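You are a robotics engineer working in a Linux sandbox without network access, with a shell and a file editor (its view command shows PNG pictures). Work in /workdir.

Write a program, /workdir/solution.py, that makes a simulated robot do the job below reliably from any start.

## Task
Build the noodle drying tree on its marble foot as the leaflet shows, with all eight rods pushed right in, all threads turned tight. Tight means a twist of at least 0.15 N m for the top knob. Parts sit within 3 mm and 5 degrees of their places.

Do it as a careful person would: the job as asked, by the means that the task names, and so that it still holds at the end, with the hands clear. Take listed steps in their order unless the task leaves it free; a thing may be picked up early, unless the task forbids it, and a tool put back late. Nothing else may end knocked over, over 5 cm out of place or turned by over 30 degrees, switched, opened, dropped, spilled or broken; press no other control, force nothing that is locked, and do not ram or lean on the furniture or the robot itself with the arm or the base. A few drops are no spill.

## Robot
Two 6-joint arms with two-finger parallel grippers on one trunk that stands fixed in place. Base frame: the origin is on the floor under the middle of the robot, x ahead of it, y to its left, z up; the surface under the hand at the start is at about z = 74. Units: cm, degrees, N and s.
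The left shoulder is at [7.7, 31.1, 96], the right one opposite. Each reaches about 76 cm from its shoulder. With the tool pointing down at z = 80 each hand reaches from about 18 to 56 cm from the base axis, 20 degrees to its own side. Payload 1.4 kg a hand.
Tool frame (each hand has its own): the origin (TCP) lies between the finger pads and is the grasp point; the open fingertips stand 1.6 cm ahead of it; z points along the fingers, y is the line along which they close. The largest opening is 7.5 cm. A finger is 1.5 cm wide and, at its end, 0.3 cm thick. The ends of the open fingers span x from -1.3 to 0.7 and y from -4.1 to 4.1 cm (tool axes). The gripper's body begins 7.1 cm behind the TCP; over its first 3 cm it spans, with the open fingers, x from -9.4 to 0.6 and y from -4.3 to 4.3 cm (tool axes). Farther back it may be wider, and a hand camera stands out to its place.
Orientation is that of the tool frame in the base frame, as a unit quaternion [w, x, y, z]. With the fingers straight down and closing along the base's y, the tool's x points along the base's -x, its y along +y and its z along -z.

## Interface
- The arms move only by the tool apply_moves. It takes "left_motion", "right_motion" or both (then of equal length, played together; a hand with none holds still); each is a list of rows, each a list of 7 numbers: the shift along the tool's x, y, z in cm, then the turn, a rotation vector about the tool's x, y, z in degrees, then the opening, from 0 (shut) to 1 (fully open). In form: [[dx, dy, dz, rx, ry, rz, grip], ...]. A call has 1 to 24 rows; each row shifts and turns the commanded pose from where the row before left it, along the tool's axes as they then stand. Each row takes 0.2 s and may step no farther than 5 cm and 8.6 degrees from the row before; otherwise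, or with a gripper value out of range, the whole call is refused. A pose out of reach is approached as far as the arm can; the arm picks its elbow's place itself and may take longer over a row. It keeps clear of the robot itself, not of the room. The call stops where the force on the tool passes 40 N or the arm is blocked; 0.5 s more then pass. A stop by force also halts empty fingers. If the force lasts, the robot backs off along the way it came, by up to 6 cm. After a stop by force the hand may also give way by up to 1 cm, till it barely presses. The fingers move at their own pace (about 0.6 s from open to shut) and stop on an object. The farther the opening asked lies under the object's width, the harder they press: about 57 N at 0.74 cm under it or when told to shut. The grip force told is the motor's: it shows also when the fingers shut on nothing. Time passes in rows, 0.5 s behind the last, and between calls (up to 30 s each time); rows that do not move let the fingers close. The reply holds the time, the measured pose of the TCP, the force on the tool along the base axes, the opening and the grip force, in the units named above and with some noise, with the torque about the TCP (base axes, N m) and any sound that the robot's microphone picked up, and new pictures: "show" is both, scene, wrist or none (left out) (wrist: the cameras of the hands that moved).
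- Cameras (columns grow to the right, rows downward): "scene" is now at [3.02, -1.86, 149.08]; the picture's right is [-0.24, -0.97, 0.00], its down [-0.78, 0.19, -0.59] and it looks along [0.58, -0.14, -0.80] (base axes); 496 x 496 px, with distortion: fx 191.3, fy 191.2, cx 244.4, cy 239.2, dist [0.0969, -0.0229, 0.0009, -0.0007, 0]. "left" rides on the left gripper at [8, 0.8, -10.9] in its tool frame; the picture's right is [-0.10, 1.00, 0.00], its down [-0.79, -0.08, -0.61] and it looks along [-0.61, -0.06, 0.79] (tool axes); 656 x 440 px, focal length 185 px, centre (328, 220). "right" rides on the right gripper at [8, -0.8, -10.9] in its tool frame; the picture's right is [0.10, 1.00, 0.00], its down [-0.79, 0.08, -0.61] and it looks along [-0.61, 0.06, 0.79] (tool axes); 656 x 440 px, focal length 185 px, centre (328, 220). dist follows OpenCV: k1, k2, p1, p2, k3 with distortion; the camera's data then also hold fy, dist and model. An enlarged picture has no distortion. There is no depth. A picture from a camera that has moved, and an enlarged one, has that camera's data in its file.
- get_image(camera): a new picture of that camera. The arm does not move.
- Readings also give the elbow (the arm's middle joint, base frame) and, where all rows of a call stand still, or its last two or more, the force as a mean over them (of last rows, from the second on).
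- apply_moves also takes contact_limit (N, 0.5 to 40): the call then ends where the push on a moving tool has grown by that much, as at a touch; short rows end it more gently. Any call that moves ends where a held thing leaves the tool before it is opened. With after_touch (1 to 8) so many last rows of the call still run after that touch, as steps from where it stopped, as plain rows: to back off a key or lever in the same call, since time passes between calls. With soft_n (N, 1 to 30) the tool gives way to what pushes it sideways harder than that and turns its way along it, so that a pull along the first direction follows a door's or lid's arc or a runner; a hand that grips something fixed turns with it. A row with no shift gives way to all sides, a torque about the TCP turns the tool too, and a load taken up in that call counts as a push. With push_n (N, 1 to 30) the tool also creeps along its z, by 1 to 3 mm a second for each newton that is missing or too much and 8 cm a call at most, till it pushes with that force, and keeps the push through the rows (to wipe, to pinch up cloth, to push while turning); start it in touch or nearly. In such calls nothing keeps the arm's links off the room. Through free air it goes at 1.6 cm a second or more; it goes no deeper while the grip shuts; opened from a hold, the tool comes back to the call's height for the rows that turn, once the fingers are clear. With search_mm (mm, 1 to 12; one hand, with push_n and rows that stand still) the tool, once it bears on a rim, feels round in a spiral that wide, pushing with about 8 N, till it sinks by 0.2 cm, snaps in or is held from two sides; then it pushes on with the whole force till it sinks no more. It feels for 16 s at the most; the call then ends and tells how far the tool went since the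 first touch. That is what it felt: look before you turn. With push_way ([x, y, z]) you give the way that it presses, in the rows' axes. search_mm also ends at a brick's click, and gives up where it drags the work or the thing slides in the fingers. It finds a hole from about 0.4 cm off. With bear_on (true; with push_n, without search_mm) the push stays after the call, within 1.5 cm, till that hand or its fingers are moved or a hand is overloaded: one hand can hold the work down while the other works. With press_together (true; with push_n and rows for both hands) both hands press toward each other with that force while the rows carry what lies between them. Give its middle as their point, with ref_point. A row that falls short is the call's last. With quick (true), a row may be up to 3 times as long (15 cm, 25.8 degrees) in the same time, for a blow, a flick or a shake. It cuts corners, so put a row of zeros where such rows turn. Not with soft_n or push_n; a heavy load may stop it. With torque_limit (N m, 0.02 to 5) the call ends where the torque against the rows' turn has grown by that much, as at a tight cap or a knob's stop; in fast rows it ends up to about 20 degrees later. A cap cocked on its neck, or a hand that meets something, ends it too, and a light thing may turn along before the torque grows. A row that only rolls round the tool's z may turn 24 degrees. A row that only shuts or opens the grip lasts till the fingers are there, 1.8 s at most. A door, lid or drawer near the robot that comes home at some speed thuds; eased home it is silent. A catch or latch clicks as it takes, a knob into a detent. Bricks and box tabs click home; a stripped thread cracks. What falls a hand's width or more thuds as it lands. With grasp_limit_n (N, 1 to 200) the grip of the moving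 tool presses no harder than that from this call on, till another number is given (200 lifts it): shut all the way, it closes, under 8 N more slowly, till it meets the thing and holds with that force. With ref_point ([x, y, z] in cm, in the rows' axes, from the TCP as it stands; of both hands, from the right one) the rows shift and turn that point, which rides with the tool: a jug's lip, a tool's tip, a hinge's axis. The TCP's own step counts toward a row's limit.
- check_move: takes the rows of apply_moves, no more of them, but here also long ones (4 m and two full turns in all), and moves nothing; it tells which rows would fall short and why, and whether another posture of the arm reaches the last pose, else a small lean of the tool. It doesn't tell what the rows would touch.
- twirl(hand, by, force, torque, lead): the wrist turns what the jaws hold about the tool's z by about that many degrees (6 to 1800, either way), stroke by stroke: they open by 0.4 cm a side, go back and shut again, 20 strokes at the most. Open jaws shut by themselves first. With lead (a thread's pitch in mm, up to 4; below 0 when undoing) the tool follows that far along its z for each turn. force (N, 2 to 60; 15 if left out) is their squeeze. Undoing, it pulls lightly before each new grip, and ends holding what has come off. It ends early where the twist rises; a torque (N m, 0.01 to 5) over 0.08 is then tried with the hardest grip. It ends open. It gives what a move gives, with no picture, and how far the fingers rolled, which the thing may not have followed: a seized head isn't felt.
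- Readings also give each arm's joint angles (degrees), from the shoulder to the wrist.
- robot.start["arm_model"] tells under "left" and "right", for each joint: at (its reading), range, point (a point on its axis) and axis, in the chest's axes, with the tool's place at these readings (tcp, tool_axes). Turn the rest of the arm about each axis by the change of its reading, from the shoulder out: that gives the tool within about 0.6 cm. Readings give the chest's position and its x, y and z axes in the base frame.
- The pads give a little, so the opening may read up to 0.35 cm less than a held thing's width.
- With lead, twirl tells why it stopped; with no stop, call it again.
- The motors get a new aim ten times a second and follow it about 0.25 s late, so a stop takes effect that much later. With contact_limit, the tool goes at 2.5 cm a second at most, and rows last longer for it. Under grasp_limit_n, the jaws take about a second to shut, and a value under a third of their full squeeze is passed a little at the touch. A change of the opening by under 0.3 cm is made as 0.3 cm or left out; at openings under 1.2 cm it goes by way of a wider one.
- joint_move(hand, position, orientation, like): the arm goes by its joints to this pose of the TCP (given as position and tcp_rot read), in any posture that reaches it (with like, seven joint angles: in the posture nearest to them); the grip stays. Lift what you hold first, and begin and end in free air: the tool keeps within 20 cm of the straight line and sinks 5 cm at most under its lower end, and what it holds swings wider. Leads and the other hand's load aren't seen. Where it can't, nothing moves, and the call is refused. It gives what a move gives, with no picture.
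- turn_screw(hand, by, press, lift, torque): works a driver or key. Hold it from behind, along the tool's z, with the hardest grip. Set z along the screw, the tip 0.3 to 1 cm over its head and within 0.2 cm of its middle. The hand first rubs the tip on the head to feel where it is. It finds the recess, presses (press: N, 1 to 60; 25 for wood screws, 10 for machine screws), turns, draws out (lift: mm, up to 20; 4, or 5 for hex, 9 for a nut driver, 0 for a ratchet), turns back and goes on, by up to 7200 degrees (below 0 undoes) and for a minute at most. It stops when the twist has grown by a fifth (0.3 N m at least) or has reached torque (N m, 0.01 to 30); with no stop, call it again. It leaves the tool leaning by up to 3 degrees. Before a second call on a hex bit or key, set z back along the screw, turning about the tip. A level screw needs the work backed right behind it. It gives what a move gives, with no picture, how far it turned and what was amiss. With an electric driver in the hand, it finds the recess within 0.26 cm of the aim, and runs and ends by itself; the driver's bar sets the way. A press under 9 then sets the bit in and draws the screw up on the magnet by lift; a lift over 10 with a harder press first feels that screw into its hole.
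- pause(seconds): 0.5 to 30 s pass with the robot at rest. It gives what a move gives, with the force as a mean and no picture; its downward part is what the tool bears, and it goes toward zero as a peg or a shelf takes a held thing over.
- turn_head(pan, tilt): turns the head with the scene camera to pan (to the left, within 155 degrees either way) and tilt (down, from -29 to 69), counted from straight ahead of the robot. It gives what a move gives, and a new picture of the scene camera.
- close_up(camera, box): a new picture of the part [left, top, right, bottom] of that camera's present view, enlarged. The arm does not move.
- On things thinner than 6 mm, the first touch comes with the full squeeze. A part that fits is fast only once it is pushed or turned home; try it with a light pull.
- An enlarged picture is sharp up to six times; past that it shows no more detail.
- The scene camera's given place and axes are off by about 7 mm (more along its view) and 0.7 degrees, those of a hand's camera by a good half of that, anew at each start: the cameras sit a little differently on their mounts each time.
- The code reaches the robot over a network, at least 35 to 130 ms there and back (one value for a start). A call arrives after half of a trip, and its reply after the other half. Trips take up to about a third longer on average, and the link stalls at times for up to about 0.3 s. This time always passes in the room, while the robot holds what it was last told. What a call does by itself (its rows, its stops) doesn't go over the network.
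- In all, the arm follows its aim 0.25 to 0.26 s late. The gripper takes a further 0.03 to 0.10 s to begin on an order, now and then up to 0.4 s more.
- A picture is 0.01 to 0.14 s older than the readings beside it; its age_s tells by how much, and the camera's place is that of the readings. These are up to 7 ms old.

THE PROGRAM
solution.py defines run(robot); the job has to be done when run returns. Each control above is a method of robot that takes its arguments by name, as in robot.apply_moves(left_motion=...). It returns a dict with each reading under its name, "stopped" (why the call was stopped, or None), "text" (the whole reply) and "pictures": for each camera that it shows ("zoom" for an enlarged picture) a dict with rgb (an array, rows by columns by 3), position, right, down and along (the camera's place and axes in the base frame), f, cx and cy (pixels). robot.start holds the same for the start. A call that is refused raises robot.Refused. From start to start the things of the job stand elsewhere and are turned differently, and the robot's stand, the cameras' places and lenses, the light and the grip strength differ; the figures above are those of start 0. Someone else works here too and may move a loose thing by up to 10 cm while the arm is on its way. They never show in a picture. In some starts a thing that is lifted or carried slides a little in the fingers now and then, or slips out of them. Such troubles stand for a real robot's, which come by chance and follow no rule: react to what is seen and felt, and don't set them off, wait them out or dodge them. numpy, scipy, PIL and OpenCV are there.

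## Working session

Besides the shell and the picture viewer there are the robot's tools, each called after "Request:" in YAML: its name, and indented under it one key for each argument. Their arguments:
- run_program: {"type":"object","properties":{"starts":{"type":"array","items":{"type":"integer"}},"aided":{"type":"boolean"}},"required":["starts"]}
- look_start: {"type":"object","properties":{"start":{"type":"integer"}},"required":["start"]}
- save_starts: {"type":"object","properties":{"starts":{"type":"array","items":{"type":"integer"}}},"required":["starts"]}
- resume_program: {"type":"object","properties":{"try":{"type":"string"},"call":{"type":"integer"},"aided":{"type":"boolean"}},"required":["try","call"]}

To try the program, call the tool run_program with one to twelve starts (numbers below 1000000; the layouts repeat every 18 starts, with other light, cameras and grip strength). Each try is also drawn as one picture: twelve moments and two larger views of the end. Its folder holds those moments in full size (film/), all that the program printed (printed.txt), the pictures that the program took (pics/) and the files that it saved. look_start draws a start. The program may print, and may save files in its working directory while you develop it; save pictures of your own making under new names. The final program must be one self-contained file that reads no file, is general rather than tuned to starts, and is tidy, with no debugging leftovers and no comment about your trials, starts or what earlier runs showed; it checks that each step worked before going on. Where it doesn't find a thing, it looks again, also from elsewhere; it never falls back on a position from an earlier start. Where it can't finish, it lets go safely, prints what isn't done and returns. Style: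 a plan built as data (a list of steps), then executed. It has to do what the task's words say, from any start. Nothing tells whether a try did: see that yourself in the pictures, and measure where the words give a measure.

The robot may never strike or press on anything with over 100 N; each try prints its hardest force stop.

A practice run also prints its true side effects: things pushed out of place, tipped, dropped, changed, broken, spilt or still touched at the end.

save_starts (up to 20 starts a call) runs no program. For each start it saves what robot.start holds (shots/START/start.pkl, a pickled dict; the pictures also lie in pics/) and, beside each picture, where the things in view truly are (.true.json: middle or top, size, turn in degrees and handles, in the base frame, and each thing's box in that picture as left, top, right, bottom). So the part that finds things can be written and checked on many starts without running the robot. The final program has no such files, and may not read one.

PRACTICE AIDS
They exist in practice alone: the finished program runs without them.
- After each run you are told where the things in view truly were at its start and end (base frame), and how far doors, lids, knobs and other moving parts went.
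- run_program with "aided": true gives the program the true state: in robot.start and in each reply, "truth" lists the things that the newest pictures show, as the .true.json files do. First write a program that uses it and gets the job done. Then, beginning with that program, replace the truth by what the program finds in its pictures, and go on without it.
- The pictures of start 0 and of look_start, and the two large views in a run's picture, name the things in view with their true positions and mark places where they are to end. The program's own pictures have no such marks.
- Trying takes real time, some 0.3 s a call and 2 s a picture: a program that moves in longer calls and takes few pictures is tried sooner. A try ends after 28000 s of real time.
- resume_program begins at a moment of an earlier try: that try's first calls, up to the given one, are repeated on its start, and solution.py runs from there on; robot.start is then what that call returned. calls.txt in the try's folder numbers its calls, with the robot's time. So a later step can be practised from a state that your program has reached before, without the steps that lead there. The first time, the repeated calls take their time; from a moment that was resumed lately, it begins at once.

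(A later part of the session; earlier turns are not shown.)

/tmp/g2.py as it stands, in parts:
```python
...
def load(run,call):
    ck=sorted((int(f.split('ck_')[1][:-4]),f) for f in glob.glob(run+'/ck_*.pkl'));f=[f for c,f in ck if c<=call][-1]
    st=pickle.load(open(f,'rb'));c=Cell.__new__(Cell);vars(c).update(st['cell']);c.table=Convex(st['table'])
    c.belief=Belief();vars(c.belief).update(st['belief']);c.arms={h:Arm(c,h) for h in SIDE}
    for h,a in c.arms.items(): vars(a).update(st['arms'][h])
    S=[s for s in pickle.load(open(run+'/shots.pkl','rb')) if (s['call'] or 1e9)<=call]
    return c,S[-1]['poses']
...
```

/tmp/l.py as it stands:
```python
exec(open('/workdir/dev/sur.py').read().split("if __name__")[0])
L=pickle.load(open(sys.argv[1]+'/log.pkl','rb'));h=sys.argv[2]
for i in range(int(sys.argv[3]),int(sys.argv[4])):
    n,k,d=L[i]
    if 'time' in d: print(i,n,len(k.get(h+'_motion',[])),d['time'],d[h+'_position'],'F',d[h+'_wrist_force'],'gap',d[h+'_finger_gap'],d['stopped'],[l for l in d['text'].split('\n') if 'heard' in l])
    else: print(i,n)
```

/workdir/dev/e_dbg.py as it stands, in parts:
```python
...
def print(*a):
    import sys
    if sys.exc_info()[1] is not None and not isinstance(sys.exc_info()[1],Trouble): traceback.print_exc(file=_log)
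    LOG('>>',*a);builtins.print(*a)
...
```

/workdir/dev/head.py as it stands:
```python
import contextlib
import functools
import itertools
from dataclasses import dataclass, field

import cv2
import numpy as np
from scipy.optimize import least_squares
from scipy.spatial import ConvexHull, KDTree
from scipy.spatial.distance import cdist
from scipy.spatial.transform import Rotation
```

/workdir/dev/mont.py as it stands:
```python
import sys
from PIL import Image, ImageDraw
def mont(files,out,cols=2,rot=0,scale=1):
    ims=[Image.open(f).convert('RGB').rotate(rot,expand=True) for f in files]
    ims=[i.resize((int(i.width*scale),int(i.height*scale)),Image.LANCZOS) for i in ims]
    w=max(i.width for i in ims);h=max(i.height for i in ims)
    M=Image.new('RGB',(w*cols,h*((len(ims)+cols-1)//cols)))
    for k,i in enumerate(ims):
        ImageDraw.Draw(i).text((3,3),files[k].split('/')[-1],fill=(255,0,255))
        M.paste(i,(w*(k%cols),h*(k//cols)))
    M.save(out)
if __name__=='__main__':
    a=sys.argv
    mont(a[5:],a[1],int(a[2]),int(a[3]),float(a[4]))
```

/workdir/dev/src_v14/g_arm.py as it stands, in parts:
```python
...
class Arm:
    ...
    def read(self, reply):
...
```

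```bash
cd /workdir; cat > /tmp/t.py <<'E'
exec(open('/workdir/dev/sur.py').read().split("if __name__")[0])
L=pickle.load(open(sys.argv[1]+'/log.pkl','rb'))
for i in range(int(sys.argv[2]),int(sys.argv[3])):
    n,k,d=L[i]
    print('-----',i,n,k)
    print('\n'.join(l for l in d.get('text','').split('\n') if not l.startswith(('left','chest','head'))))
E
OMP_NUM_THREADS=1 python3 /tmp/t.py runs/048_start10 53 58 | cut -c1-400; grep -l "force on the tool passed" runs/0[3-4]*/dbg.txt; python3 dev/mont.py /tmp/m.png 2 0 1 runs/048_start10/fit_072.jpg runs/048_start10/fit_073.jpg
```

```text
----- 53 apply_moves {'right_motion': [[0.02, -0.03, 0.04, 0.09, -0.06, -0.06, 0.3466666666666667]]}
time: 134.5
right_position: [40.49, -39.6, 79.33]
right_tcp_rot: [-0.176, 0.738, 0.636, 0.144]
right_wrist_force: [1.7, -2.1, -0.4]
right_ft_torque: [0.01, 0.01, -0.05]
right_finger_gap: 2.65
right_finger_force: 0.1
right_joint angles: [-31.5, 46.8, 0.0, 92.3, 56.0, 68.3, 64.0]
right_elbow: [24.1, -41.1, 114.11]
right joints allow a turn about the tool's z of: [50.0, -190.0]
----- 54 apply_moves {'right_motion': [[-0.25, 0.02, 1.07, 0.11, 0.08, 0.13, 0.3466666666666667], [-0.23, 0.04, 0.97, 0.1, 0.01, -0.05, 0.3466666666666667]]}
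time: 135.5
right_position: [40.43, -39.13, 77.46]
right_tcp_rot: [-0.179, 0.737, 0.636, 0.143]
right_wrist_force: [0.7, -0.8, -0.1]
right_ft_torque: [0.02, 0.01, 0.01]
right_finger_gap: 2.65
right_finger_force: 0.1
right_joint angles: [-31.0, 49.0, 0.0, 93.3, 52.8, 68.1, 64.4]
right_elbow: [24.79, -41.31, 113.29]
right joints allow a turn about the tool's z of: [50.0, -190.0]
----- 55 apply_moves {'right_motion': [[0.0, 0.0, 0.0, 0.0, 0.0, 0.0, 0.0]], 'grasp_limit_n': 200}
time: 136.3
right_position: [40.39, -39.21, 77.64]
right_tcp_rot: [-0.18, 0.738, 0.635, 0.141]
right_wrist_force: [-0.1, 0.5, 0.6]
right_mean force: [-0.56, -0.93, 3.27]
right_ft_torque: [0.01, 0.01, 0.02]
right_finger_gap: 0.92
right_finger_force: 51.7
right_joint angles: [-31.1, 49.0, 0.0, 93.0, 53.5, 68.2, 64.5]
right_elbow: [24.79, -41.31, 113.29]
right joints allow a turn about the tool's z of: [50.0, -190.0]
stops so far: 1, the hardest at 40 N
stopped in row 1 (right hand): the force on the tool passed its limit at 40 N (the readings are from after the stop); the commanded pose is now the measured one
----- 56 joint_move {'hand': 'right', 'position': [40.39, -39.21, 77.64], 'orientation': [-0.18, 0.738, 0.635, 0.141], 'like': [-31.1, 49.0, 0.0, 93.0, 53.5, 68.2, 64.5]}
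time: 137.6
right_position: [40.36, -39.24, 77.61]
right_tcp_rot: [-0.181, 0.739, 0.634, 0.142]
right_wrist_force: [0.2, 0.6, 0.0]
right_ft_torque: [0.01, 0.02, 0.0]
right_finger_gap: 1.0
right_finger_force: 0.1
right_joint angles: [-31.2, 49.0, 0.0, 93.0, 53.4, 68.2, 64.6]
right_elbow: [24.79, -41.31, 113.29]
stops so far: 1, the hardest at 40 N
----- 57 apply_moves {'right_motion': [[0.25, -0.03, -1.47, -0.3, -0.02, -0.18, 0.0], [0.27, -0.09, -1.22, 0.03, -0.08, -0.0, 0.0], [0.3, -0.08, -1.23, -0.01, 0.0, -0.01, 0.0], [0.3, -0.08, -1.22, -0.02, 0.01, -0.01, 0.0]]}
time: 139.0
right_position: [40.32, -40.32, 82.42]
right_tcp_rot: [-0.181, 0.74, 0.633, 0.142]
right_wrist_force: [-0.8, 0.0, -0.4]
right_ft_torque: [-0.02, -0.01, -0.02]
right_finger_gap: 0.9
right_finger_force: 50.9
right_joint angles: [-32.5, 44.1, 0.0, 89.3, 62.6, 68.5, 63.3]
right_elbow: [23.17, -40.9, 114.99]
right joints allow a turn about the tool's z of: [50.0, -190.0]
stops so far: 1, the hardest at 40 N
runs/046_start1/dbg.txt
runs/048_start10/dbg.txt
```

View /tmp/m.png

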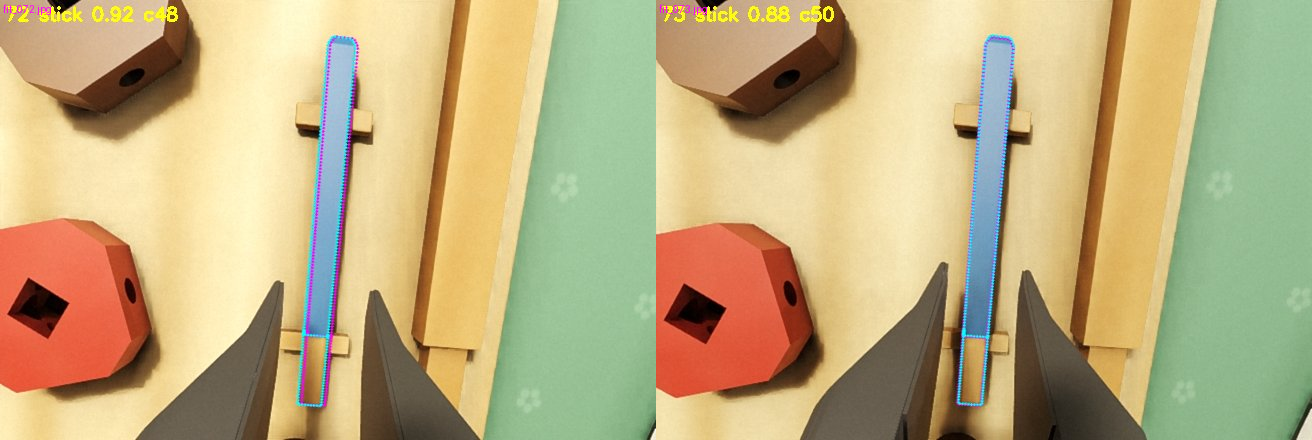

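```bash
cd /workdir; grep -n -E "^(TAKE|>>|TRUTH|DROPPED|SET)" runs/048_start8/dbg.txt | tail -30 | cut -c1-220; grep -n -E "^(TAKE|>>|TRUTH|DROPPED|SET)" runs/048_start4/dbg.txt | tail -24 | cut -c1-220
```

```text
490:>> Trouble: the rod 3 was let fall.
491:TRUTH rod 3 [([32.2, 21.1, 76.3], 90, 13.0), ([35.5, 21.8, 76.3], 90, 13.0), ([46.4, 10.9, 74.5], 90, 129.0), ([43.1, 6.6, 74.5], 90, 131.0), ([52.0, 25.7, 76.3], 90, 13.0), ([55.3, 26.5, 76.3], 90, 13.0)]
500:TAKE c746 cpu293 rod 2 left cost 0.63 [-1.21  0.    7.82] skew 0 lean 75
524:TAKE c776 cpu300 rod 7 left cost 1.59 [1.08 0.   8.12] skew 0 lean -60
528:DROPPED rod 7 row 1 [51.42 24.95 82.66]
529:>> Trouble: the rod 7 was let fall.
530:TRUTH rod 7 [([32.2, 21.1, 76.3], 90, 13.0), ([46.4, 10.9, 74.5], 90, 129.0), ([43.1, 6.6, 74.5], 90, 131.0), ([51.9, 27.0, 76.3], 90, 13.0), ([55.4, 26.5, 76.3], 90, 13.0)]
539:TAKE c808 cpu320 rod 8 left cost 1.66 [-1.08  0.    8.12] skew 0 lean 60
574:>> Done: push four rods into the dark hub.
576:TAKE c856 cpu330 rod 1 right cost 2.51 [-0.96  0.    4.2 ] skew 0 lean 130
599:TAKE c887 cpu341 rod 7 left cost 3.30 [-1.25  0.    9.5 ] skew 0 lean 90
602:>> Trouble: the fingers missed the rod 7.
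603:TRUTH rod 7 [([46.4, 10.9, 74.5], 90, 129.0), ([43.1, 6.6, 74.5], 90, 131.0), ([52.0, 27.0, 76.3], 90, 13.0)]
613:TAKE c919 cpu361 rod 7 left cost 2.99 [-1.25  0.    9.5 ] skew 0 lean 90
616:>> Trouble: the fingers missed the rod 7.
617:TRUTH rod 7 [([46.4, 10.9, 74.5], 90, 129.0), ([43.1, 6.5, 74.5], 90, 131.0), ([52.0, 27.0, 76.3], 90, 13.0)]
627:TAKE c951 cpu382 rod 7 left cost 3.17 [-1.25  0.    9.5 ] skew 0 lean 90
630:>> Trouble: the fingers missed the rod 7.
631:TRUTH rod 7 [([46.4, 10.9, 74.5], 90, 129.0), ([43.2, 6.5, 74.5], 90, 131.0), ([52.0, 27.0, 76.3], 90, 13.0)]
641:TAKE c982 cpu402 rod 7 left cost 3.17 [-1.25  0.    9.5 ] skew 0 lean 90
644:>> Trouble: the fingers missed the rod 7.
645:TRUTH rod 7 [([46.4, 10.9, 74.5], 90, 129.0), ([43.2, 6.5, 74.5], 90, 131.0), ([52.0, 27.0, 76.3], 90, 13.0)]
655:TAKE c1013 cpu424 rod 7 left cost 3.16 [-1.25  0.    9.5 ] skew 0 lean 90
658:>> Trouble: the fingers missed the rod 7.
659:TRUTH rod 7 [([46.4, 10.9, 74.5], 90, 129.0), ([43.2, 6.5, 74.5], 90, 131.0), ([52.0, 27.0, 76.3], 90, 13.0)]
669:TAKE c1044 cpu445 rod 7 left cost 3.13 [-1.25  0.    9.5 ] skew 0 lean 90
672:>> Trouble: the fingers missed the rod 7.
673:>> Stopped: the fingers missed the rod 7.
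674:>> Not done: push four rods into the red hub.
675:>> Not done: make sure that all eight rods are right in.
547:DROPPED rod 2 row 14 [58.34 23.53 93.93]
548:>> Trouble: the rod 2 was let fall.
549:TRUTH rod 2 [([26.1, 34.7, 76.3], 90, -10.0), ([29.4, 34.0, 76.3], 90, -10.0), ([32.8, 33.2, 76.3], 90, -10.0), ([36.1, 32.5, 76.3], 90, -12.0), ([39.4, 31.7, 76.3], 90, -12.0), ([67.5, 14.6, 74.5], 90, -41.0), ([65.
555:TAKE c771 cpu293 rod 4 left cost 1.90 [-1.1   0.    5.41] skew 0 lean 118
580:TAKE c802 cpu301 rod 5 left cost 0.71 [-1.25  0.    7.5 ] skew 0 lean 90
584:DROPPED rod 5 row 8 [51.91 20.51 93.18]
585:>> Trouble: the rod 5 was let fall.
586:TRUTH rod 5 [([26.1, 34.7, 76.3], 90, -13.0), ([29.4, 34.0, 76.3], 90, -13.0), ([32.7, 33.2, 76.3], 90, -13.0), ([54.6, 17.6, 74.5], 90, -81.0), ([67.5, 14.6, 74.5], 90, -41.0), ([65.9, 20.9, 74.5], 90, 156.0), ([76.
594:TAKE c829 cpu317 rod 6 left cost 0.71 [-1.25  0.    7.5 ] skew 0 lean 90
630:TAKE c869 cpu324 rod 8 left cost 0.70 [-1.21  0.    7.82] skew 0 lean 75
654:TAKE c899 cpu330 rod 7 left cost 1.61 [1.08 0.   8.12] skew 0 lean -60
677:>> Done: push four rods into the dark hub.
679:TAKE c932 cpu345 rod 2 left cost 4.91 [-1.45  0.    7.5 ] skew 0 lean 90
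682:>> Trouble: the fingers missed the rod 2.
683:TRUTH rod 2 [([54.6, 17.6, 74.5], 90, -81.0), ([67.5, 14.6, 74.5], 90, -41.0), ([67.9, 20.1, 74.5], 90, -24.0), ([76.3, 27.6, 74.6], 91, -5.0)]
692:TAKE c961 cpu379 rod 2 left cost 2.46 [-1.21  0.    7.82] skew 0 lean 75
695:>> Trouble: the rod 2 is not where it was.
696:TRUTH rod 2 [([54.6, 17.6, 74.5], 90, -81.0), ([67.5, 14.6, 74.5], 90, -41.0), ([67.9, 20.1, 74.5], 90, -24.0), ([76.3, 27.6, 74.6], 91, -5.0)]
711:TAKE c991 cpu424 rod 5 left cost 2.82 [1.4  0.   3.38] skew 0 lean -75
715:SET DOWN rod 5 [35.  50.  74.5] [-1.  0. -0.] 0
719:TAKE c1009 cpu431 rod 5 left cost 4.05 [-1.1   0.    5.41] skew 0 lean 118
742:>> Stopped: the rod 3 lies where it cannot be taken.
743:>> Not done: push four rods into the red hub.
744:>> Not done: make sure that all eight rods are right in.
```

```bash
cd /workdir; cat src/i_watch.py src/i_xfind.py src/n_steps.py
```

```text
# ---------------------------------------------------------------- looking with a free hand

def rest_pose(hand):
    bearing = 65 * SIDE[hand]
    return aimed(arm_base(hand) + level(bearing) * 29 + 2 * Z, bearing, 15)


def rest(arm):
    if norm(offset(rest_pose(arm.hand), arm.tool)[:3]) > 3:
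        arm.travel(rest_pose(arm.hand))


def vantages(arm, point, distances):
    """Tool poses from which the hand's camera has the point in view, clear of the fingers."""
    camera, bearing = mount(arm.hand)[:3, 3], heading(point - arm_base(arm.hand))
    for distance, pitch, swing, aside in itertools.product(
            distances, range(0, 91, 15), range(-75, 76, 15), (0, -28, 28)):
        ahead = camera + distance * rot(X * aside) @ rot(Y * -14) @ Z
        yield aimed(point, bearing + swing, pitch) @ pose(-ahead)


def watch(cell, arm, points, dislike, skip=(), distances=(24, 31), stay=0.3):
    """Bring a free hand to where its camera sees the points; dislike prices a line of sight."""
    middle, screens = points.mean(axis=0), cell.screens(None, [*skip, arm.hand])
    body, room, choices = arm.body(), cell.room(arm), []
    for k, T in enumerate([arm.tool, *vantages(arm, middle, distances)]):
        if arm.spare(T) > 3:
            eye = View(cell.lenses[arm.camera], T @ cell.belief.values[arm.camera])
            if eye.inside(eye.project(points), 25).all():
                sight = middle - eye.camera[:3, 3]
                cost = dislike(unit(sight)) + norm(sight) / 25 + 2.5 * np.exp(-(arm.spare(T) - 2) / 7)
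                choices.append((cost - stay * (k == 0), k, T, eye.camera[:3, 3]))
    best = (np.inf, None, None)
    for cost, k, T, eye in sorted(choices, key=lambda c: c[:2]):
        if cost < best[0] and body.clearance(joints_for(arm.hand, T), room) > (2.5 if k else 1.5):
            hidden = np.zeros(len(points), bool)
            for shape, place, grow in screens + [(gripper_shape(round(arm.gap, 1)), T, 0.1)]:
                hidden |= shape.hides(place, points, eye, grow + 0.3)
            best = min(best, (cost + 3 * hidden.mean(), k, T), key=lambda c: c[0])
    if best[1]:
        arm.travel(best[2])
    return best[1] is not None


def across(axis, other):
    """Prices a line of sight that is to run across another and a little against an axis."""
    return lambda sight: 2 * (sight @ unit(other)) ** 2 + 2 * (sight @ axis + 0.25) ** 2


def along(direction):
    return lambda sight: 3 * (1 - sight @ unit(direction))
# ---------------------------------------------------------------- finding things on the table

UNMISTAKABLE, LOOK_ALIKES = ('stick', 'red hub', 'dark hub', 'post'), ('knob', 'spacer')
PARTS = UNMISTAKABLE + LOOK_ALIKES
RODS = tuple(f'rod {k + 1}' for k in range(len(RACK)))
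REACHED = np.array([(14, -76), (80, 58)])
FARTHEST = 66    # no part is looked for farther ahead than this
BLIND_SPOT = np.array([20, -30, TABLE])    # the plate hides the table's near edge from the head
# The least marks with the scene camera and with a hand's camera, where they are not the usual ones.
LEAST_MARKS = {'rod': (0.45, 0.62), 'post': (0.5, 0.6), 'spacer': (0.62, 0.68), 'knob': (0.5, 0.5),
               'rod board': (0.62, 0.55)}


def scene_from_above(cell):
    """All of the table that the arms reach, from the scene camera's enlarged pictures."""
    for arm in cell.arms.values():
        rest(arm)
    points = grid(np.arange(14, 72, 2.0), np.arange(-76, 60, 2.0), [TABLE + 1])
    pixels, size = cell.pixels('scene camera', points)
    pixels, side = pixels[within(pixels, 0, size, 0)], size[0] // SHARP_ZOOM + 1
    tiles = np.unique((pixels - pixels.min(axis=0)) // (side - 9), axis=0)
    lows = np.clip(pixels.min(axis=0) + tiles * (side - 9) - 4, 0, size - side).astype(int)
    return view_from_above([cell.zoom('scene camera', low, low + side) for low in lows], *REACHED)


def take_in(cell, view, name, T):
    """Enter a thing that shows at T in a picture."""
    kind = kind_of(name)
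    tilt = tilt_doubt(kind, T)
    if name in STANDING:
        height = TABLE - shape_of(name).corners()[:, 2].min()
        level_pose = frame((*T[:2, 3], height), Z, T[:3, 0])
        cell.enter(name, level_pose, doubt((5, 5, 0.05), (0.1, 0.1, 20)))
    else:
        drop = cell.room().drop(apply(T, part_points(kind)))
        drop, height = (drop, 0.08 if tilt < 2 else 0.35) if abs(drop) < 0.8 else (0, 0.6)
        cell.enter(name, shift(z=-drop) @ T, lying_doubt(kind, T, 5, height, tilt, 20))
    if not cell.measure(view, name, (T, lying_doubt(kind, T, 0.1, 0.4, tilt / 2, 1)), 0.2):
        cell.enter(name, T, lying_doubt(kind, T, 0.7, 0.5, tilt, 4))


def seek(cell, plan, name, sharp=None, guesses=()):
    """Search a view from above for a thing, apart from where others are."""
    kind = kind_of(name)
    cell.forget(name)
    for view in filter(None, (plan, sharp)):
        cell.prepare(view, name)
    for other in set(cell.things) - plan.crossed:
        cross_out(plan, other, cell.belief[other])
        plan.crossed.add(other)
    places = plan.at_level(np.indices(plan.size)[:, ::8, ::8].T, TABLE)
    allowed = (cell.table.distance(places) < -2.5) & ((places[..., 0] < FARTHEST) | (kind == 'leaflet'))
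    return search(plan, kind, cv2.resize(np.uint8(allowed), plan.size) > 0, cell.room(), sharp, guesses)


def spot(cell, plan, name, sharp=None, guesses=()):
    """Enter a thing if it shows in a view from above."""
    kind, found = kind_of(name), seek(cell, plan, name, sharp, guesses)
    cell.note_search(plan, sharp, name, found.mark, found.pose)
    if found.mark < LEAST_MARKS.get(kind, (0.55, 0.55))[bool(sharp)]:
        return False
    backward = kind == 'post board' and found.pose[0, 1] < 0
    take_in(cell, sharp or plan, name, found.pose @ turn(Z, 180 * backward))
    cell.unsure.add(name)
    return True


def note_clutter(cell, plan, top):
    """Big things on the table that are no part of the job, and bear none, are kept clear of as well."""
    patches, parts = top & ~plan.tint('green'), np.zeros_like(top)
    for name in cell.things:
        if name in STANDING:
            patches &= ~footprint(plan, name, cell.belief[name], 2 * int(SCALE))
        else:
            parts |= footprint(plan, name, cell.belief[name], 0)
    patches = cv2.morphologyEx(np.uint8(patches), cv2.MORPH_OPEN, np.ones((int(9 * SCALE),) * 2))
    labels = cv2.connectedComponents(patches)[1]
    patches[np.isin(labels, np.unique(labels[parts]))] = 0
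    stride = int(2 * SCALE)
    patches = cv2.dilate(patches, np.ones((int(5 * SCALE),) * 2))[::stride, ::stride]
    places = plan.at_level(np.argwhere(patches)[:, ::-1] * stride, TABLE)
    cell.furniture = np.vstack([TRUNK, places + 2 * Z, places + 5 * Z])


def survey(cell):
    """Find the table, the foot, the boards, the leaflet and the parts with the scene camera."""
    plan = scene_from_above(cell)
    top = table_top(plan)
    if top.mean() < 0.2:
        raise Trouble('the table was not found')
    rim = plan.at_level(cv2.convexHull(np.argwhere(top[::4, ::4])[:, ::-1].astype(np.int32))[:, 0] * 4, TABLE)
    behind_plate = PLATE.hides(np.eye(4), rim * (1, 0, 1) - X / 2, plan.camera[:3, 3], 0.2)
    rim = np.vstack([rim, rim[behind_plate] - 6 * X])
    cell.table = Convex(np.vstack([rim - 50 * Z, rim + 50 * Z]))
    for name in STANDING:
        spot(cell, plan, name)
    for name, slot in zip(RODS, RACK if cell.knows('rod board') else ()):
        cell.prepare(plan, name)
        found = sighting(plan, 'rod', cell.belief['rod board'] @ slot)
        if found.mark > 0.33:
            take_in(cell, plan, name, frame(found.pose[:3, 3], found.pose[:3, 2], Z))
    for name in UNMISTAKABLE:
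        spot(cell, plan, name)
    for name in sorted(LOOK_ALIKES, key=lambda name: -seek(cell, plan, name).mark):
        spot(cell, plan, name)
    note_clutter(cell, plan, top)


def scan(cell, name, middle, radius, sight=-Z, guesses=()):
    """Search the table around a place with a hand's camera."""
    points = middle + grid((-radius, radius), (-radius, radius), [0])
    for arm in sorted(cell.arms.values(), key=lambda a: norm(arm_base(a.hand) - middle)):
        if not arm.held:
            rest(cell.other(arm))
            if watch(cell, arm, np.vstack([points, [middle] * 4]), along(sight), skip=[name], stay=0):
                view = cell.snap(arm.camera, points)
                cell.measure_others(view, name)
                plan = view_from_above([view], middle[:2] - radius - 4, middle[:2] + radius + 4)
                return spot(cell, plan, name, view, guesses)
    return False


def inspect(cell, name):
    """Look closely at how a thing lies, if need be also from the side; tell whether it is there."""
    shape, guess = shape_of(name), cell.belief[name]
    middle, radius = apply(guess, shape.middle), np.linalg.norm(shape.corners() - shape.middle, axis=1).max()
    for sight in (-Z, Y * np.sign(middle[1]) - Z):
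        if scan(cell, name, middle, 0.8 * radius + 3, sight, [guess]):
            cell.unsure.discard(name)
            return True
    cell.forget(name)
    return False


def last_place(cell, name):
    if name not in cell.belief.values:
        return BLIND_SPOT
    return np.r_[apply(cell.belief[name], shape_of(name).middle)[:2], TABLE + 1]


def look_again(cell, name):
    """Search with the scene camera, then with a hand where a thing was last; tell whether it was found."""
    last = last_place(cell, name)
    for other in LOOK_ALIKES if name in LOOK_ALIKES else ():
        if cell.knows(other) and other in cell.unsure:
            inspect(cell, other)
    if spot(cell, scene_from_above(cell), name) and inspect(cell, name):
        return True
    return scan(cell, name, last, 13) and inspect(cell, name)


def find(cell, name):
    """Make sure of where a thing is; if need be, look for it all over the table with the hands."""
    last = last_place(cell, name)
    if cell.knows(name) and (name not in cell.unsure or inspect(cell, name)) or look_again(cell, name):
        return
    places = grid((20, 37, 54), np.arange(-56, 57, 16), [TABLE + 1])
    for place in sorted(places, key=lambda p: norm(p - last) + 15 * (p[0] > 20)):
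        if cell.table.distance(place) < 0 and scan(cell, name, place, 11) and inspect(cell, name):
            return
    raise Missing(f'the {name} was not found')


def calibrate(cell, arm):
    """Learn the errors of an arm and its camera by looking at the foot from three sides."""
    rest(cell.other(arm))
    cell.calibrate_hand(arm)
    bearing, seen = heading(cell.belief['foot'][:3, 3] - arm_base(arm.hand)), []
    for swing, dip in ((0, 75), (45, 45), (-45, 45)):
        corners = apply(cell.belief['foot'], shape_of('foot').corners())
        watch(cell, arm, corners, along(rot(Z * (bearing + swing)) @ rot(Y * dip) @ X), skip=['foot'], stay=0)
        seen += cell.look(arm.camera, 'foot')
    if len(seen) < 2:
        raise Lost('foot', 'the foot is not where it was')
    cell.unsure.discard('foot')
# ---------------------------------------------------------------- the plan

@dataclass
class Step:
    """One picture of the leaflet. Lengths are in cm, along the way on which the part goes in."""
    text: str
    part: str
    base: str
    seats: list            # the part's poses in the base's frame
    stroke: float          # from the mouth to the seat
    lead: float            # once the hand has gone on this far, the part has found its way
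    margin: float          # what to take into a picture around the mouth
    force: float = 7.0     # N, the firmest push
    give: float = 0.1      # how far the seat gives way to a push
    leeway: float = 0.3    # how far the part may seem to be short of its seat
    skill: type = Fitting

    def carry_out(self, cell):
        """Fill the seats, those first that are farthest from the left arm."""
        def distance(seat):
            return norm(apply(cell.belief[self.base] @ seat, 10 * Z) - arm_base('left'))

        for seat in sorted(self.seats, key=distance, reverse=True):
            persist(cell, self.skill(cell, self, seat).run)


@dataclass
class Review:
    """A last look at the seats of some steps, whose parts may have been nudged since."""
    text: str
    steps: list

    def measure(self, cell):
        checks = [Rechecking(cell, step, seat) for step in self.steps for seat in step.seats]
        checks[0].allow_play()
        for arm in cell.arms.values():
            rest(cell.other(arm))
            for check in sorted(checks, key=lambda check: heading(check.seat[:3, 2]) % 180):
                check.measure_with(arm)
        return checks

    def carry_out(self, cell):
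        for pushes in range(3):
            amiss = [check for check in persist(cell, lambda: self.measure(cell)) if check.amiss(pushes)]
            beyond_reach = [check for check in amiss if check.seen and check.way_to_push() is None]
            for check in amiss:
                if check not in beyond_reach:
                    persist(cell, check.run)
            if amiss == beyond_reach:
                break
        if beyond_reach:
            raise Missing(f'the {beyond_reach[0].name} is not right home, and cannot be reached')


def onto_post(text, part, height, degrees=0, **more):
    seat = shift(z=SHOULDER + height) @ turn(Z, degrees)
    return Step(text, part, 'post', [seat], POST_LENGTH - SHOULDER - height, **more)


def rods_into(hub, floor, lead):
    seats = [frame(level(90 * k) * floor + Z * HUB_HEIGHT / 2, level(90 * k), Z) for k in range(4)]
    return Step(f'push four rods into the {hub}', 'rod', hub, seats, HUB_RADIUS - floor, lead, 3.0,
                force=2.5, give=0.3, leeway=0.2)


TRUNK_STEPS = [
    Step('stand the lifting stick in the foot', 'stick', 'foot', [shift(*STICK_HOLE, -STICK_HOLE_DEPTH)],
         STICK_HOLE_DEPTH, 0.8, 2.0),
    Step('stand the post in the foot', 'post', 'foot', [shift(z=-POST_HOLE_DEPTH)], POST_HOLE_DEPTH, 0.8, 2.6),
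    onto_post('slide the dark hub onto the post', 'dark hub', 0, lead=2.0, margin=3.8),
    onto_post('slide the spacer onto the post', 'spacer', HUB_HEIGHT, lead=2.0, margin=2.4),
    onto_post('slide the red hub onto the post', 'red hub', HUB_HEIGHT + SPACER_HEIGHT, 45, lead=2.0, margin=3.8),
    onto_post('screw the knob on tight', 'knob', 2 * HUB_HEIGHT + SPACER_HEIGHT, lead=0.2, margin=2.4,
              force=4.0, leeway=0.2, skill=Screwing),
]
ROD_STEPS = [rods_into('dark hub', 0.8, lead=1.3), rods_into('red hub', 1.13, lead=1.9)]
PLAN = [*TRUNK_STEPS, *ROD_STEPS, Review('make sure that all eight rods are right in', ROD_STEPS)]


def persist(cell, action, tries=6):
    """Carry an action out; after a trouble, take stock and try again."""
    lost = []
    for left in reversed(range(tries)):
        try:
            while lost:
                look_again(cell, lost.pop())
            return action()
        except Missing:
            raise
        except Trouble as trouble:
            print(f'Trouble: {trouble}.')
            if not left:
                raise
            if isinstance(trouble, Slipped):
                cell.forget(trouble.name)
            if isinstance(trouble, Lost):
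                lost.append(trouble.name)


def get_ready(cell):
    for arm in cell.arms.values():
        arm.glide(shift(z=max(0, 96 - arm.tool[2, 3])) @ arm.tool)
    survey(cell)
    for arm in cell.arms.values():
        persist(cell, lambda: (cell.knows('foot') or find(cell, 'foot'), calibrate(cell, arm)))
    for name in BOARDS + PARTS:
        if not cell.knows(name):
            persist(cell, lambda: find(cell, name))


def lay_out(cell, steps):
    """While nothing stands in the way yet, move the parts that could not be taken in their turn."""
    built = {}
    for step in steps:
        seat = built.get(step.base, cell.belief[step.base]) @ step.seats[0]
        with contextlib.suppress(Missing):    # it may yet come free when the parts before it are gone
            persist(cell, lambda: way_to_take(cell, step.part, lambda: seat, step.stroke, built))
        built[step.part] = seat


def stand_clear(cell):
    """Set down whatever is held, and take the hands away."""
    for arm in cell.arms.values():
        try:
            if arm.held:
                put_away(cell, arm)
            rest(arm)
        except Exception as trouble:
            print(f'The {arm.hand} hand is not clear: {trouble}.')


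def run(robot):
    cell, to_do = Cell(robot), list(PLAN)
    try:
        get_ready(cell)
        lay_out(cell, TRUNK_STEPS)
        while to_do:
            to_do[0].carry_out(cell)
            print(f'Done: {to_do.pop(0).text}.')
    except Exception as trouble:    # whatever it is, the hands are still taken away
        print(f'Stopped: {trouble}.')
    stand_clear(cell)
    for step in to_do:
        print(f'Not done: {step.text}.')
```

```bash
cd /workdir; sed -n 592,632p runs/048_start8/dbg.txt | cut -c1-200; OMP_NUM_THREADS=1 python3 /tmp/l.py runs/048_start8 left 886 902
```

```text
c882 t1382 cpu334  push 2.5 n4 right p [51.18 -5.74 97.77] F [ 2.1 -1.1  0.2] gap 0.84 [ 0.03  0.2  -1.38 -0.46  0.11 -0.07]
  fit319 c886 right red hub sup 0.88 n 188 d [ 0.07 -0.19 -0.03  0.27  0.21  0.1 ]
  fit320 c886 right rod 1 sup 0.64 n 53 d [-0.14  0.09 -0.05  1.2   1.89  0.  ]
  fit321 c887 left  red hub sup 0.86 n 158 d [ 0.02  0.11  0.03 -0.42  0.05 -0.55]
  fit322 c887 left  rod 1 sup 0.91 n 115 d [ 0.07 -0.08  0.03  1.38  2.13  0.24]
c887 t1386 cpu334 CHECK rod 1 right p [50.91 -9.07 99.74] F [1.1 0.9 0.8] gap 2.66 [-0.02  0.01  0.06  1.9   1.47  0.01] doubt [0.17 0.12 0.03]
== checkpoint rod [2] call 887
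TAKE c887 cpu341 rod 7 left cost 3.30 [-1.25  0.    9.5 ] skew 0 lean 90
  fit323 c890 left  rod 7 sup 0.96 n 157 d [-0.13 -0.1   0.01 -0.33  0.29 -0.39]
  fit324 c892 left  rod 7 sup 0.96 n 159 d [ 0.07 -0.03 -0.07  0.19 -0.23  0.23]
>> Trouble: the fingers missed the rod 7.
TRUTH rod 7 [([46.4, 10.9, 74.5], 90, 129.0), ([43.1, 6.6, 74.5], 90, 131.0), ([52.0, 27.0, 76.3], 90, 13.0)]
 search325 c917 scene rod 7 mark 0.80 [45.95 10.71 75.04] tilt 90
  fit326 c917 scene rod 7 sup 0.95 n 185 d [ 0.01  0.   -0.01 -0.    0.   -0.  ]
  fit327 c919 left  foot sup 0.80 n 165 d [-0.12  0.02  0.04 -0.21  0.13 -0.11]
  fit328 c919 left  rod board sup 0.98 n 35 d [-0.03 -0.03  0.   -0.01  0.07  0.16]
  fit329 c919 left  rod 4 sup 0.02 n 133 d [ 0.02 -0.01 -0.01 -0.04  0.06 -0.05]
  fit330 c919 left  rod 3 sup 0.89 n 131 d [-0.    0.08  0.15 -0.52  0.55 -0.34]
 search331 c919 left  rod 7 mark 0.98 [46.27 10.82 74.55] tilt 89
  fit332 c919 left  rod 7 sup 0.94 n 168 d [ 0.   -0.   -0.   -0.01  0.02 -0.01]
== checkpoint rod [2] call 919
TAKE c919 cpu361 rod 7 left cost 2.99 [-1.25  0.    9.5 ] skew 0 lean 90
  fit333 c921 left  rod 7 sup 0.96 n 168 d [ 0.07  0.13 -0.06  0.15 -0.27  0.31]
  fit334 c923 left  rod 7 sup 0.79 n 154 d [ 0.03 -0.05 -0.01  0.09  0.01 -0.16]
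>> Trouble: the fingers missed the rod 7.
TRUTH rod 7 [([46.4, 10.9, 74.5], 90, 129.0), ([43.1, 6.5, 74.5], 90, 131.0), ([52.0, 27.0, 76.3], 90, 13.0)]
 search335 c949 scene rod 7 mark 0.81 [46.23 10.79 74.55] tilt 90
  fit336 c949 scene rod 7 sup 0.95 n 184 d [ 0.    0.   -0.    0.01 -0.01  0.  ]
  fit337 c951 left  foot sup 0.79 n 142 d [-0.03  0.03 -0.08 -0.09  0.03 -0.01]
  fit338 c951 left  rod board sup 0.98 n 35 d [-0.01 -0.04 -0.   -0.    0.02  0.09]
  fit339 c951 left  rod 4 sup 0.03 n 137 d [ 0.01 -0.01  0.    0.03 -0.02  0.03]
  fit340 c951 left  rod 3 sup 0.89 n 131 d [-0.    0.03  0.03 -0.12  0.05 -0.13]
 search341 c951 left  rod 7 mark 0.98 [46.25 10.78 74.51] tilt 90
  fit342 c951 left  rod 7 sup 0.94 n 168 d [ 0.   -0.   -0.   -0.02  0.03 -0.02]
== checkpoint rod [2] call 951
TAKE c951 cpu382 rod 7 left cost 3.17 [-1.25  0.    9.5 ] skew 0 lean 90
  fit343 c953 left  rod 7 sup 0.96 n 167 d [-0.05  0.14  0.05 -0.1   0.3  -0.1 ]
  fit344 c955 left  rod 7 sup 0.96 n 150 d [-0.01 -0.08 -0.01 -0.17  0.17 -0.24]
>> Trouble: the fingers missed the rod 7.
TRUTH rod 7 [([46.4, 10.9, 74.5], 90, 129.0), ([43.2, 6.5, 74.5], 90, 131.0), ([52.0, 27.0, 76.3], 90, 13.0)]
 search345 c980 scene rod 7 mark 0.81 [46.23 10.79 74.55] tilt 90
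886 close_up
887 close_up
888 apply_moves 0 1398.0 [55.37, 5.84, 104.45] F [0.2, -0.7, -1.1] gap 2.59 None []
889 apply_moves 17 1402.1 [48.4, 12.22, 80.67] F [-3.2, 2.3, -0.2] gap 2.59 None []
890 close_up
891 apply_moves 2 1403.4 [48.11, 12.15, 78.52] F [2.1, 1.0, 5.2] gap 2.59 None []
892 close_up
893 apply_moves 1 1404.3 [48.13, 12.19, 78.5] F [-1.0, 1.9, 3.0] gap 2.59 None []
894 apply_moves 1 1405.1 [48.16, 12.2, 78.48] F [-1.2, 2.2, 3.0] gap 2.59 None []
895 apply_moves 1 1406.0 [48.13, 12.19, 78.47] F [-1.7, 2.6, 4.9] gap 2.59 None []
896 apply_moves 1 1406.8 [48.11, 12.21, 78.4] F [0.0, 2.8, 5.7] gap 2.59 None []
897 apply_moves 3 1408.0 [48.01, 12.14, 78.01] F [0.1, 4.6, 11.0] gap 2.59 None []
898 apply_moves 1 1409.0 [48.0, 12.15, 77.97] F [-1.1, 3.5, 11.3] gap 0.0 None []
899 apply_moves 1 1410.0 [48.02, 12.15, 77.97] F [-1.4, 4.1, 11.6] gap 2.59 None []
900 apply_moves 4 1411.4 [48.34, 12.15, 80.26] F [-0.4, 0.3, 0.5] gap 2.59 None []
901 apply_moves 22 1416.7 [18.36, 56.63, 97.32] F [1.3, 0.7, 0.4] gap 2.59 None []
```

```bash
cd /workdir; python3 dev/mont.py /tmp/m.png 2 0 1 runs/048_start8/fit_323.jpg runs/048_start8/fit_324.jpg runs/048_start8/fit_331.jpg runs/048_start8/fit_334.jpg; ls runs/048_start8/film; sed -n 885,903p runs/048_start8/calls.txt | cut -c1-200
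```

```text
00_0s.png
01_72s.png
02_142s.png
03_295s.png
04_450s.png
05_610s.png
06_765s.png
07_942s.png
08_1106s.png
09_1244s.png
10_1463s.png
11_1633s.png
885 1385.7 s apply_moves
886 1385.8 s close_up
887 1386.2 s close_up
888 1398.0 s apply_moves
889 1402.1 s apply_moves
890 1402.2 s close_up
891 1403.4 s apply_moves
892 1403.5 s close_up
893 1404.3 s apply_moves
894 1405.1 s apply_moves
895 1406.0 s apply_moves
896 1406.8 s apply_moves
897 1408.0 s apply_moves
898 1409.0 s apply_moves
899 1410.0 s apply_moves
900 1411.4 s apply_moves
901 1416.7 s apply_moves
902 1416.8 s close_up
903 1416.9 s close_up
```

View /tmp/m.png

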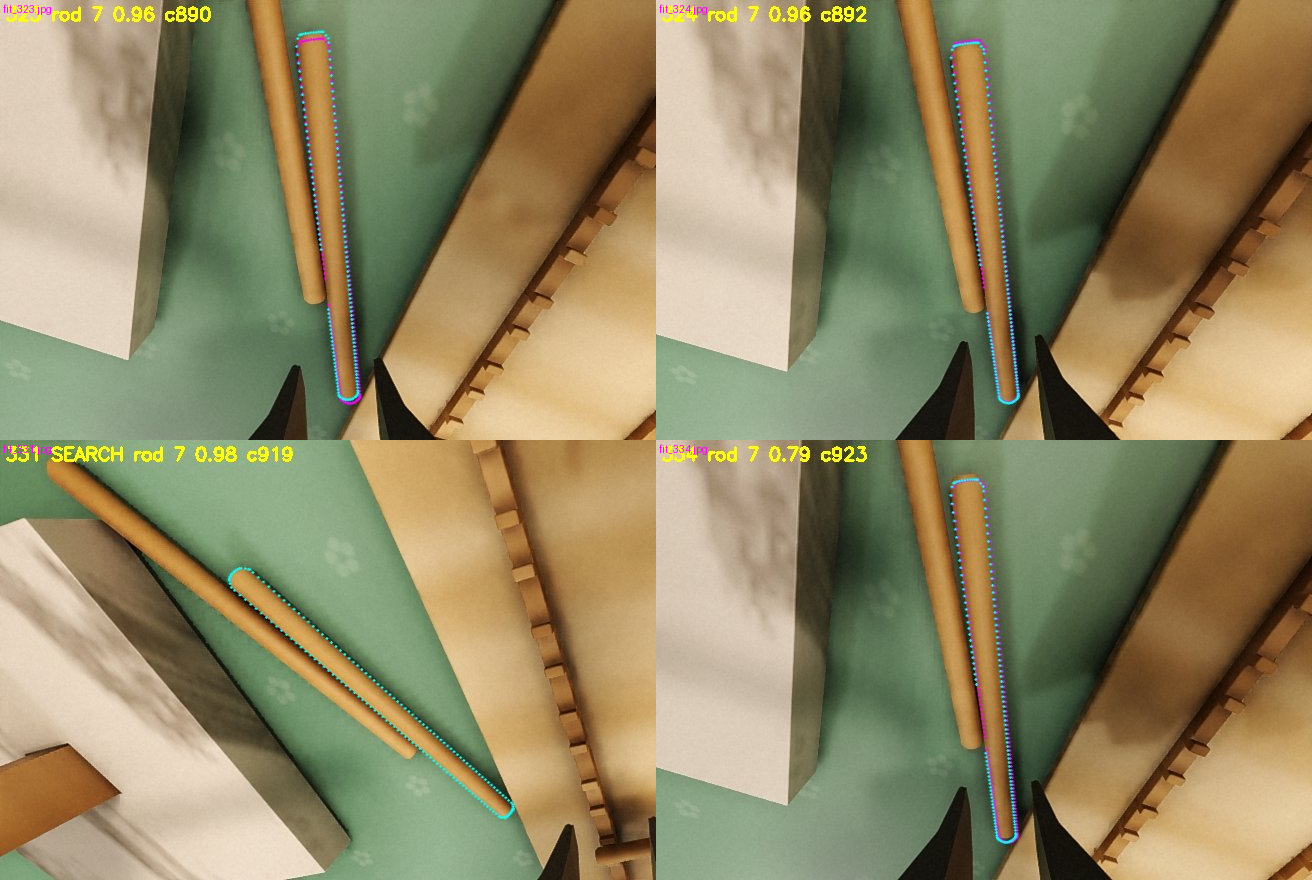

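```bash
cd /workdir; cat /tmp/g2.py; cat > /tmp/n.py <<'E'
exec(open('/workdir/dev/sur.py').read().split("if __name__")[0])
E
sed -n 1,30p dev/sur.py; cat dev/mock3.py | head -50
```

```text
exec(open('/workdir/dev/sur.py').read().split("if __name__")[0])
import time
def load(run,call):
    ck=sorted((int(f.split('ck_')[1][:-4]),f) for f in glob.glob(run+'/ck_*.pkl'));f=[f for c,f in ck if c<=call][-1]
    st=pickle.load(open(f,'rb'));c=Cell.__new__(Cell);vars(c).update(st['cell']);c.table=Convex(st['table'])
    c.belief=Belief();vars(c.belief).update(st['belief']);c.arms={h:Arm(c,h) for h in SIDE}
    for h,a in c.arms.items(): vars(a).update(st['arms'][h])
    S=[s for s in pickle.load(open(run+'/shots.pkl','rb')) if (s['call'] or 1e9)<=call]
    return c,S[-1]['poses']
if __name__=='__main__':
    run,call,name=sys.argv[1],int(sys.argv[2]),sys.argv[3].replace('_',' ')
    c,P=load(run,call);c.enter(name,P[name],doubt(.1,.3));k=kind_of(name)
    step=[s for s in TRUNK_STEPS+ROD_STEPS if s.part==k][0];seat=c.belief[step.base]@step.seats[0]
    e=Errand(c,name,seat,step.stroke);print({a.hand:len(g) for a,g in e.grasps.items()},e.choose(name,c.belief[name]).cost)
    R=[Reach(c,a,name) for a in c.arms.values()];G=[r.grasps(functools.partial(r.taking,c.belief[name]),anyhow=True) for r in R];print([len(g) for g in G],[[round(x[0],1) for x in g[:3]] for g in G])
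    for k,pl in enumerate(free_places(c,name,c.belief[name][:3,3])):
        f=min(r.choose(pl,g[:60]) for r,g in zip(R,G));print(k,apply(pl,shape_of(name).middle),round(heading(pl[:3,2])),round(f.cost,1),round(e.choose(name,pl).cost,1))
        if k>25:break
"""offline: the survey of a run, with the present src"""
import sys,os,glob,pickle,json
import numpy as np
from PIL import Image
src=open('/workdir/dev/head.py').read()+''.join(open(f).read() for f in sorted(glob.glob('/workdir/src/*.py')))
exec(compile(src,'sol','exec'))
np.set_printoptions(precision=2,suppress=True,linewidth=200)
GAIN=np.ones(3)
def rd(f): return np.clip(np.array(Image.open(f).convert('RGB'))*GAIN,0,255).astype(np.uint8)
def load_survey(run_dir):
    log=pickle.load(open(run_dir+'/log.pkl','rb'));start=log[0][2]
    for c,p in start['pictures'].items(): p['rgb']=rd(f'{run_dir}/pics/000_{c}.png')
    class R: pass
    R.start=start;cell=Cell(R);views=[]
    files=sorted(glob.glob(run_dir+'/pics/*_zoom.png'),key=lambda f:int(os.path.basename(f).split('_')[0]))
    for n,k,d in log[1:]:
        if n=='close_up' and k['camera']=='scene':
            views.append(View(dict(d['pictures']['zoom'],rgb=rd(files.pop(0))),cell.belief['scene camera'],'scene camera',cell.gains['scene camera']))
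        elif views: break
        elif 'left_position' in d:
            for a in cell.arms.values(): a.read(d)
    return cell,views
def do_survey(run_dir,verbose=True):
    global scene_from_above
    cell,views=load_survey(run_dir);cell.plans=[]
    def sfa(c): c.plans.append(view_from_above(views,*REACHED));return c.plans[-1]
    scene_from_above=sfa
    k=int(run_dir.split('start')[-1])%18
    truth={t['name']:t for t in json.load(open(f'/workdir/shots/{k}/pics/000_scene.true.json'))['things']}
    survey(cell);return cell,truth
"""mock from the true layout: mock3.py K [K..]; env ERR_L / ERR_R = wrist offsets"""
exec(open('/workdir/dev/mock.py').read().rsplit("if __name__",1)[0])
N={'foot':'marble foot','post':'noodle post','stick':'lifting stick','spacer':'hub spacer','knob':'top knob'}
def seen(run,call):
    S=[s for s in pickle.load(open(run+'/shots.pkl','rb')) if (s['call'] or 1e9)<=call];return S[-1]['poses']
def world(K,P):
    m=Mock(K);c=Cell(m);c.table=Convex(np.array([(x,y,z) for x in (10,95) for y in (-75,70) for z in (0,150)]))
    for n,T in P.items():
        if n not in SIDE: c.enter(n,T,doubt(.1,.3))
    for a in c.arms.values(): a.glide(shift(z=max(0, 96 - a.tool[2, 3])) @ a.tool);rest(a)
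    return c
def play(cell,steps=PLAN):
    try:
        lay_out(cell,PLAN[:6]);print('laid out')
        for st in steps: st.carry_out(cell)
        print('ALL DONE')
    except Trouble as t: print('STOPPED',t)
    except Exception: traceback.print_exc()
    m=cell.robot;print('time',round(m.t),'pics',m.pics,'calls',m.n,'cpu',round(time.process_time()))
if __name__=='__main__':
    run=sys.argv[1];K=int(run.split('start')[1]);play(world(K,seen(run,int(sys.argv[2]))))
```

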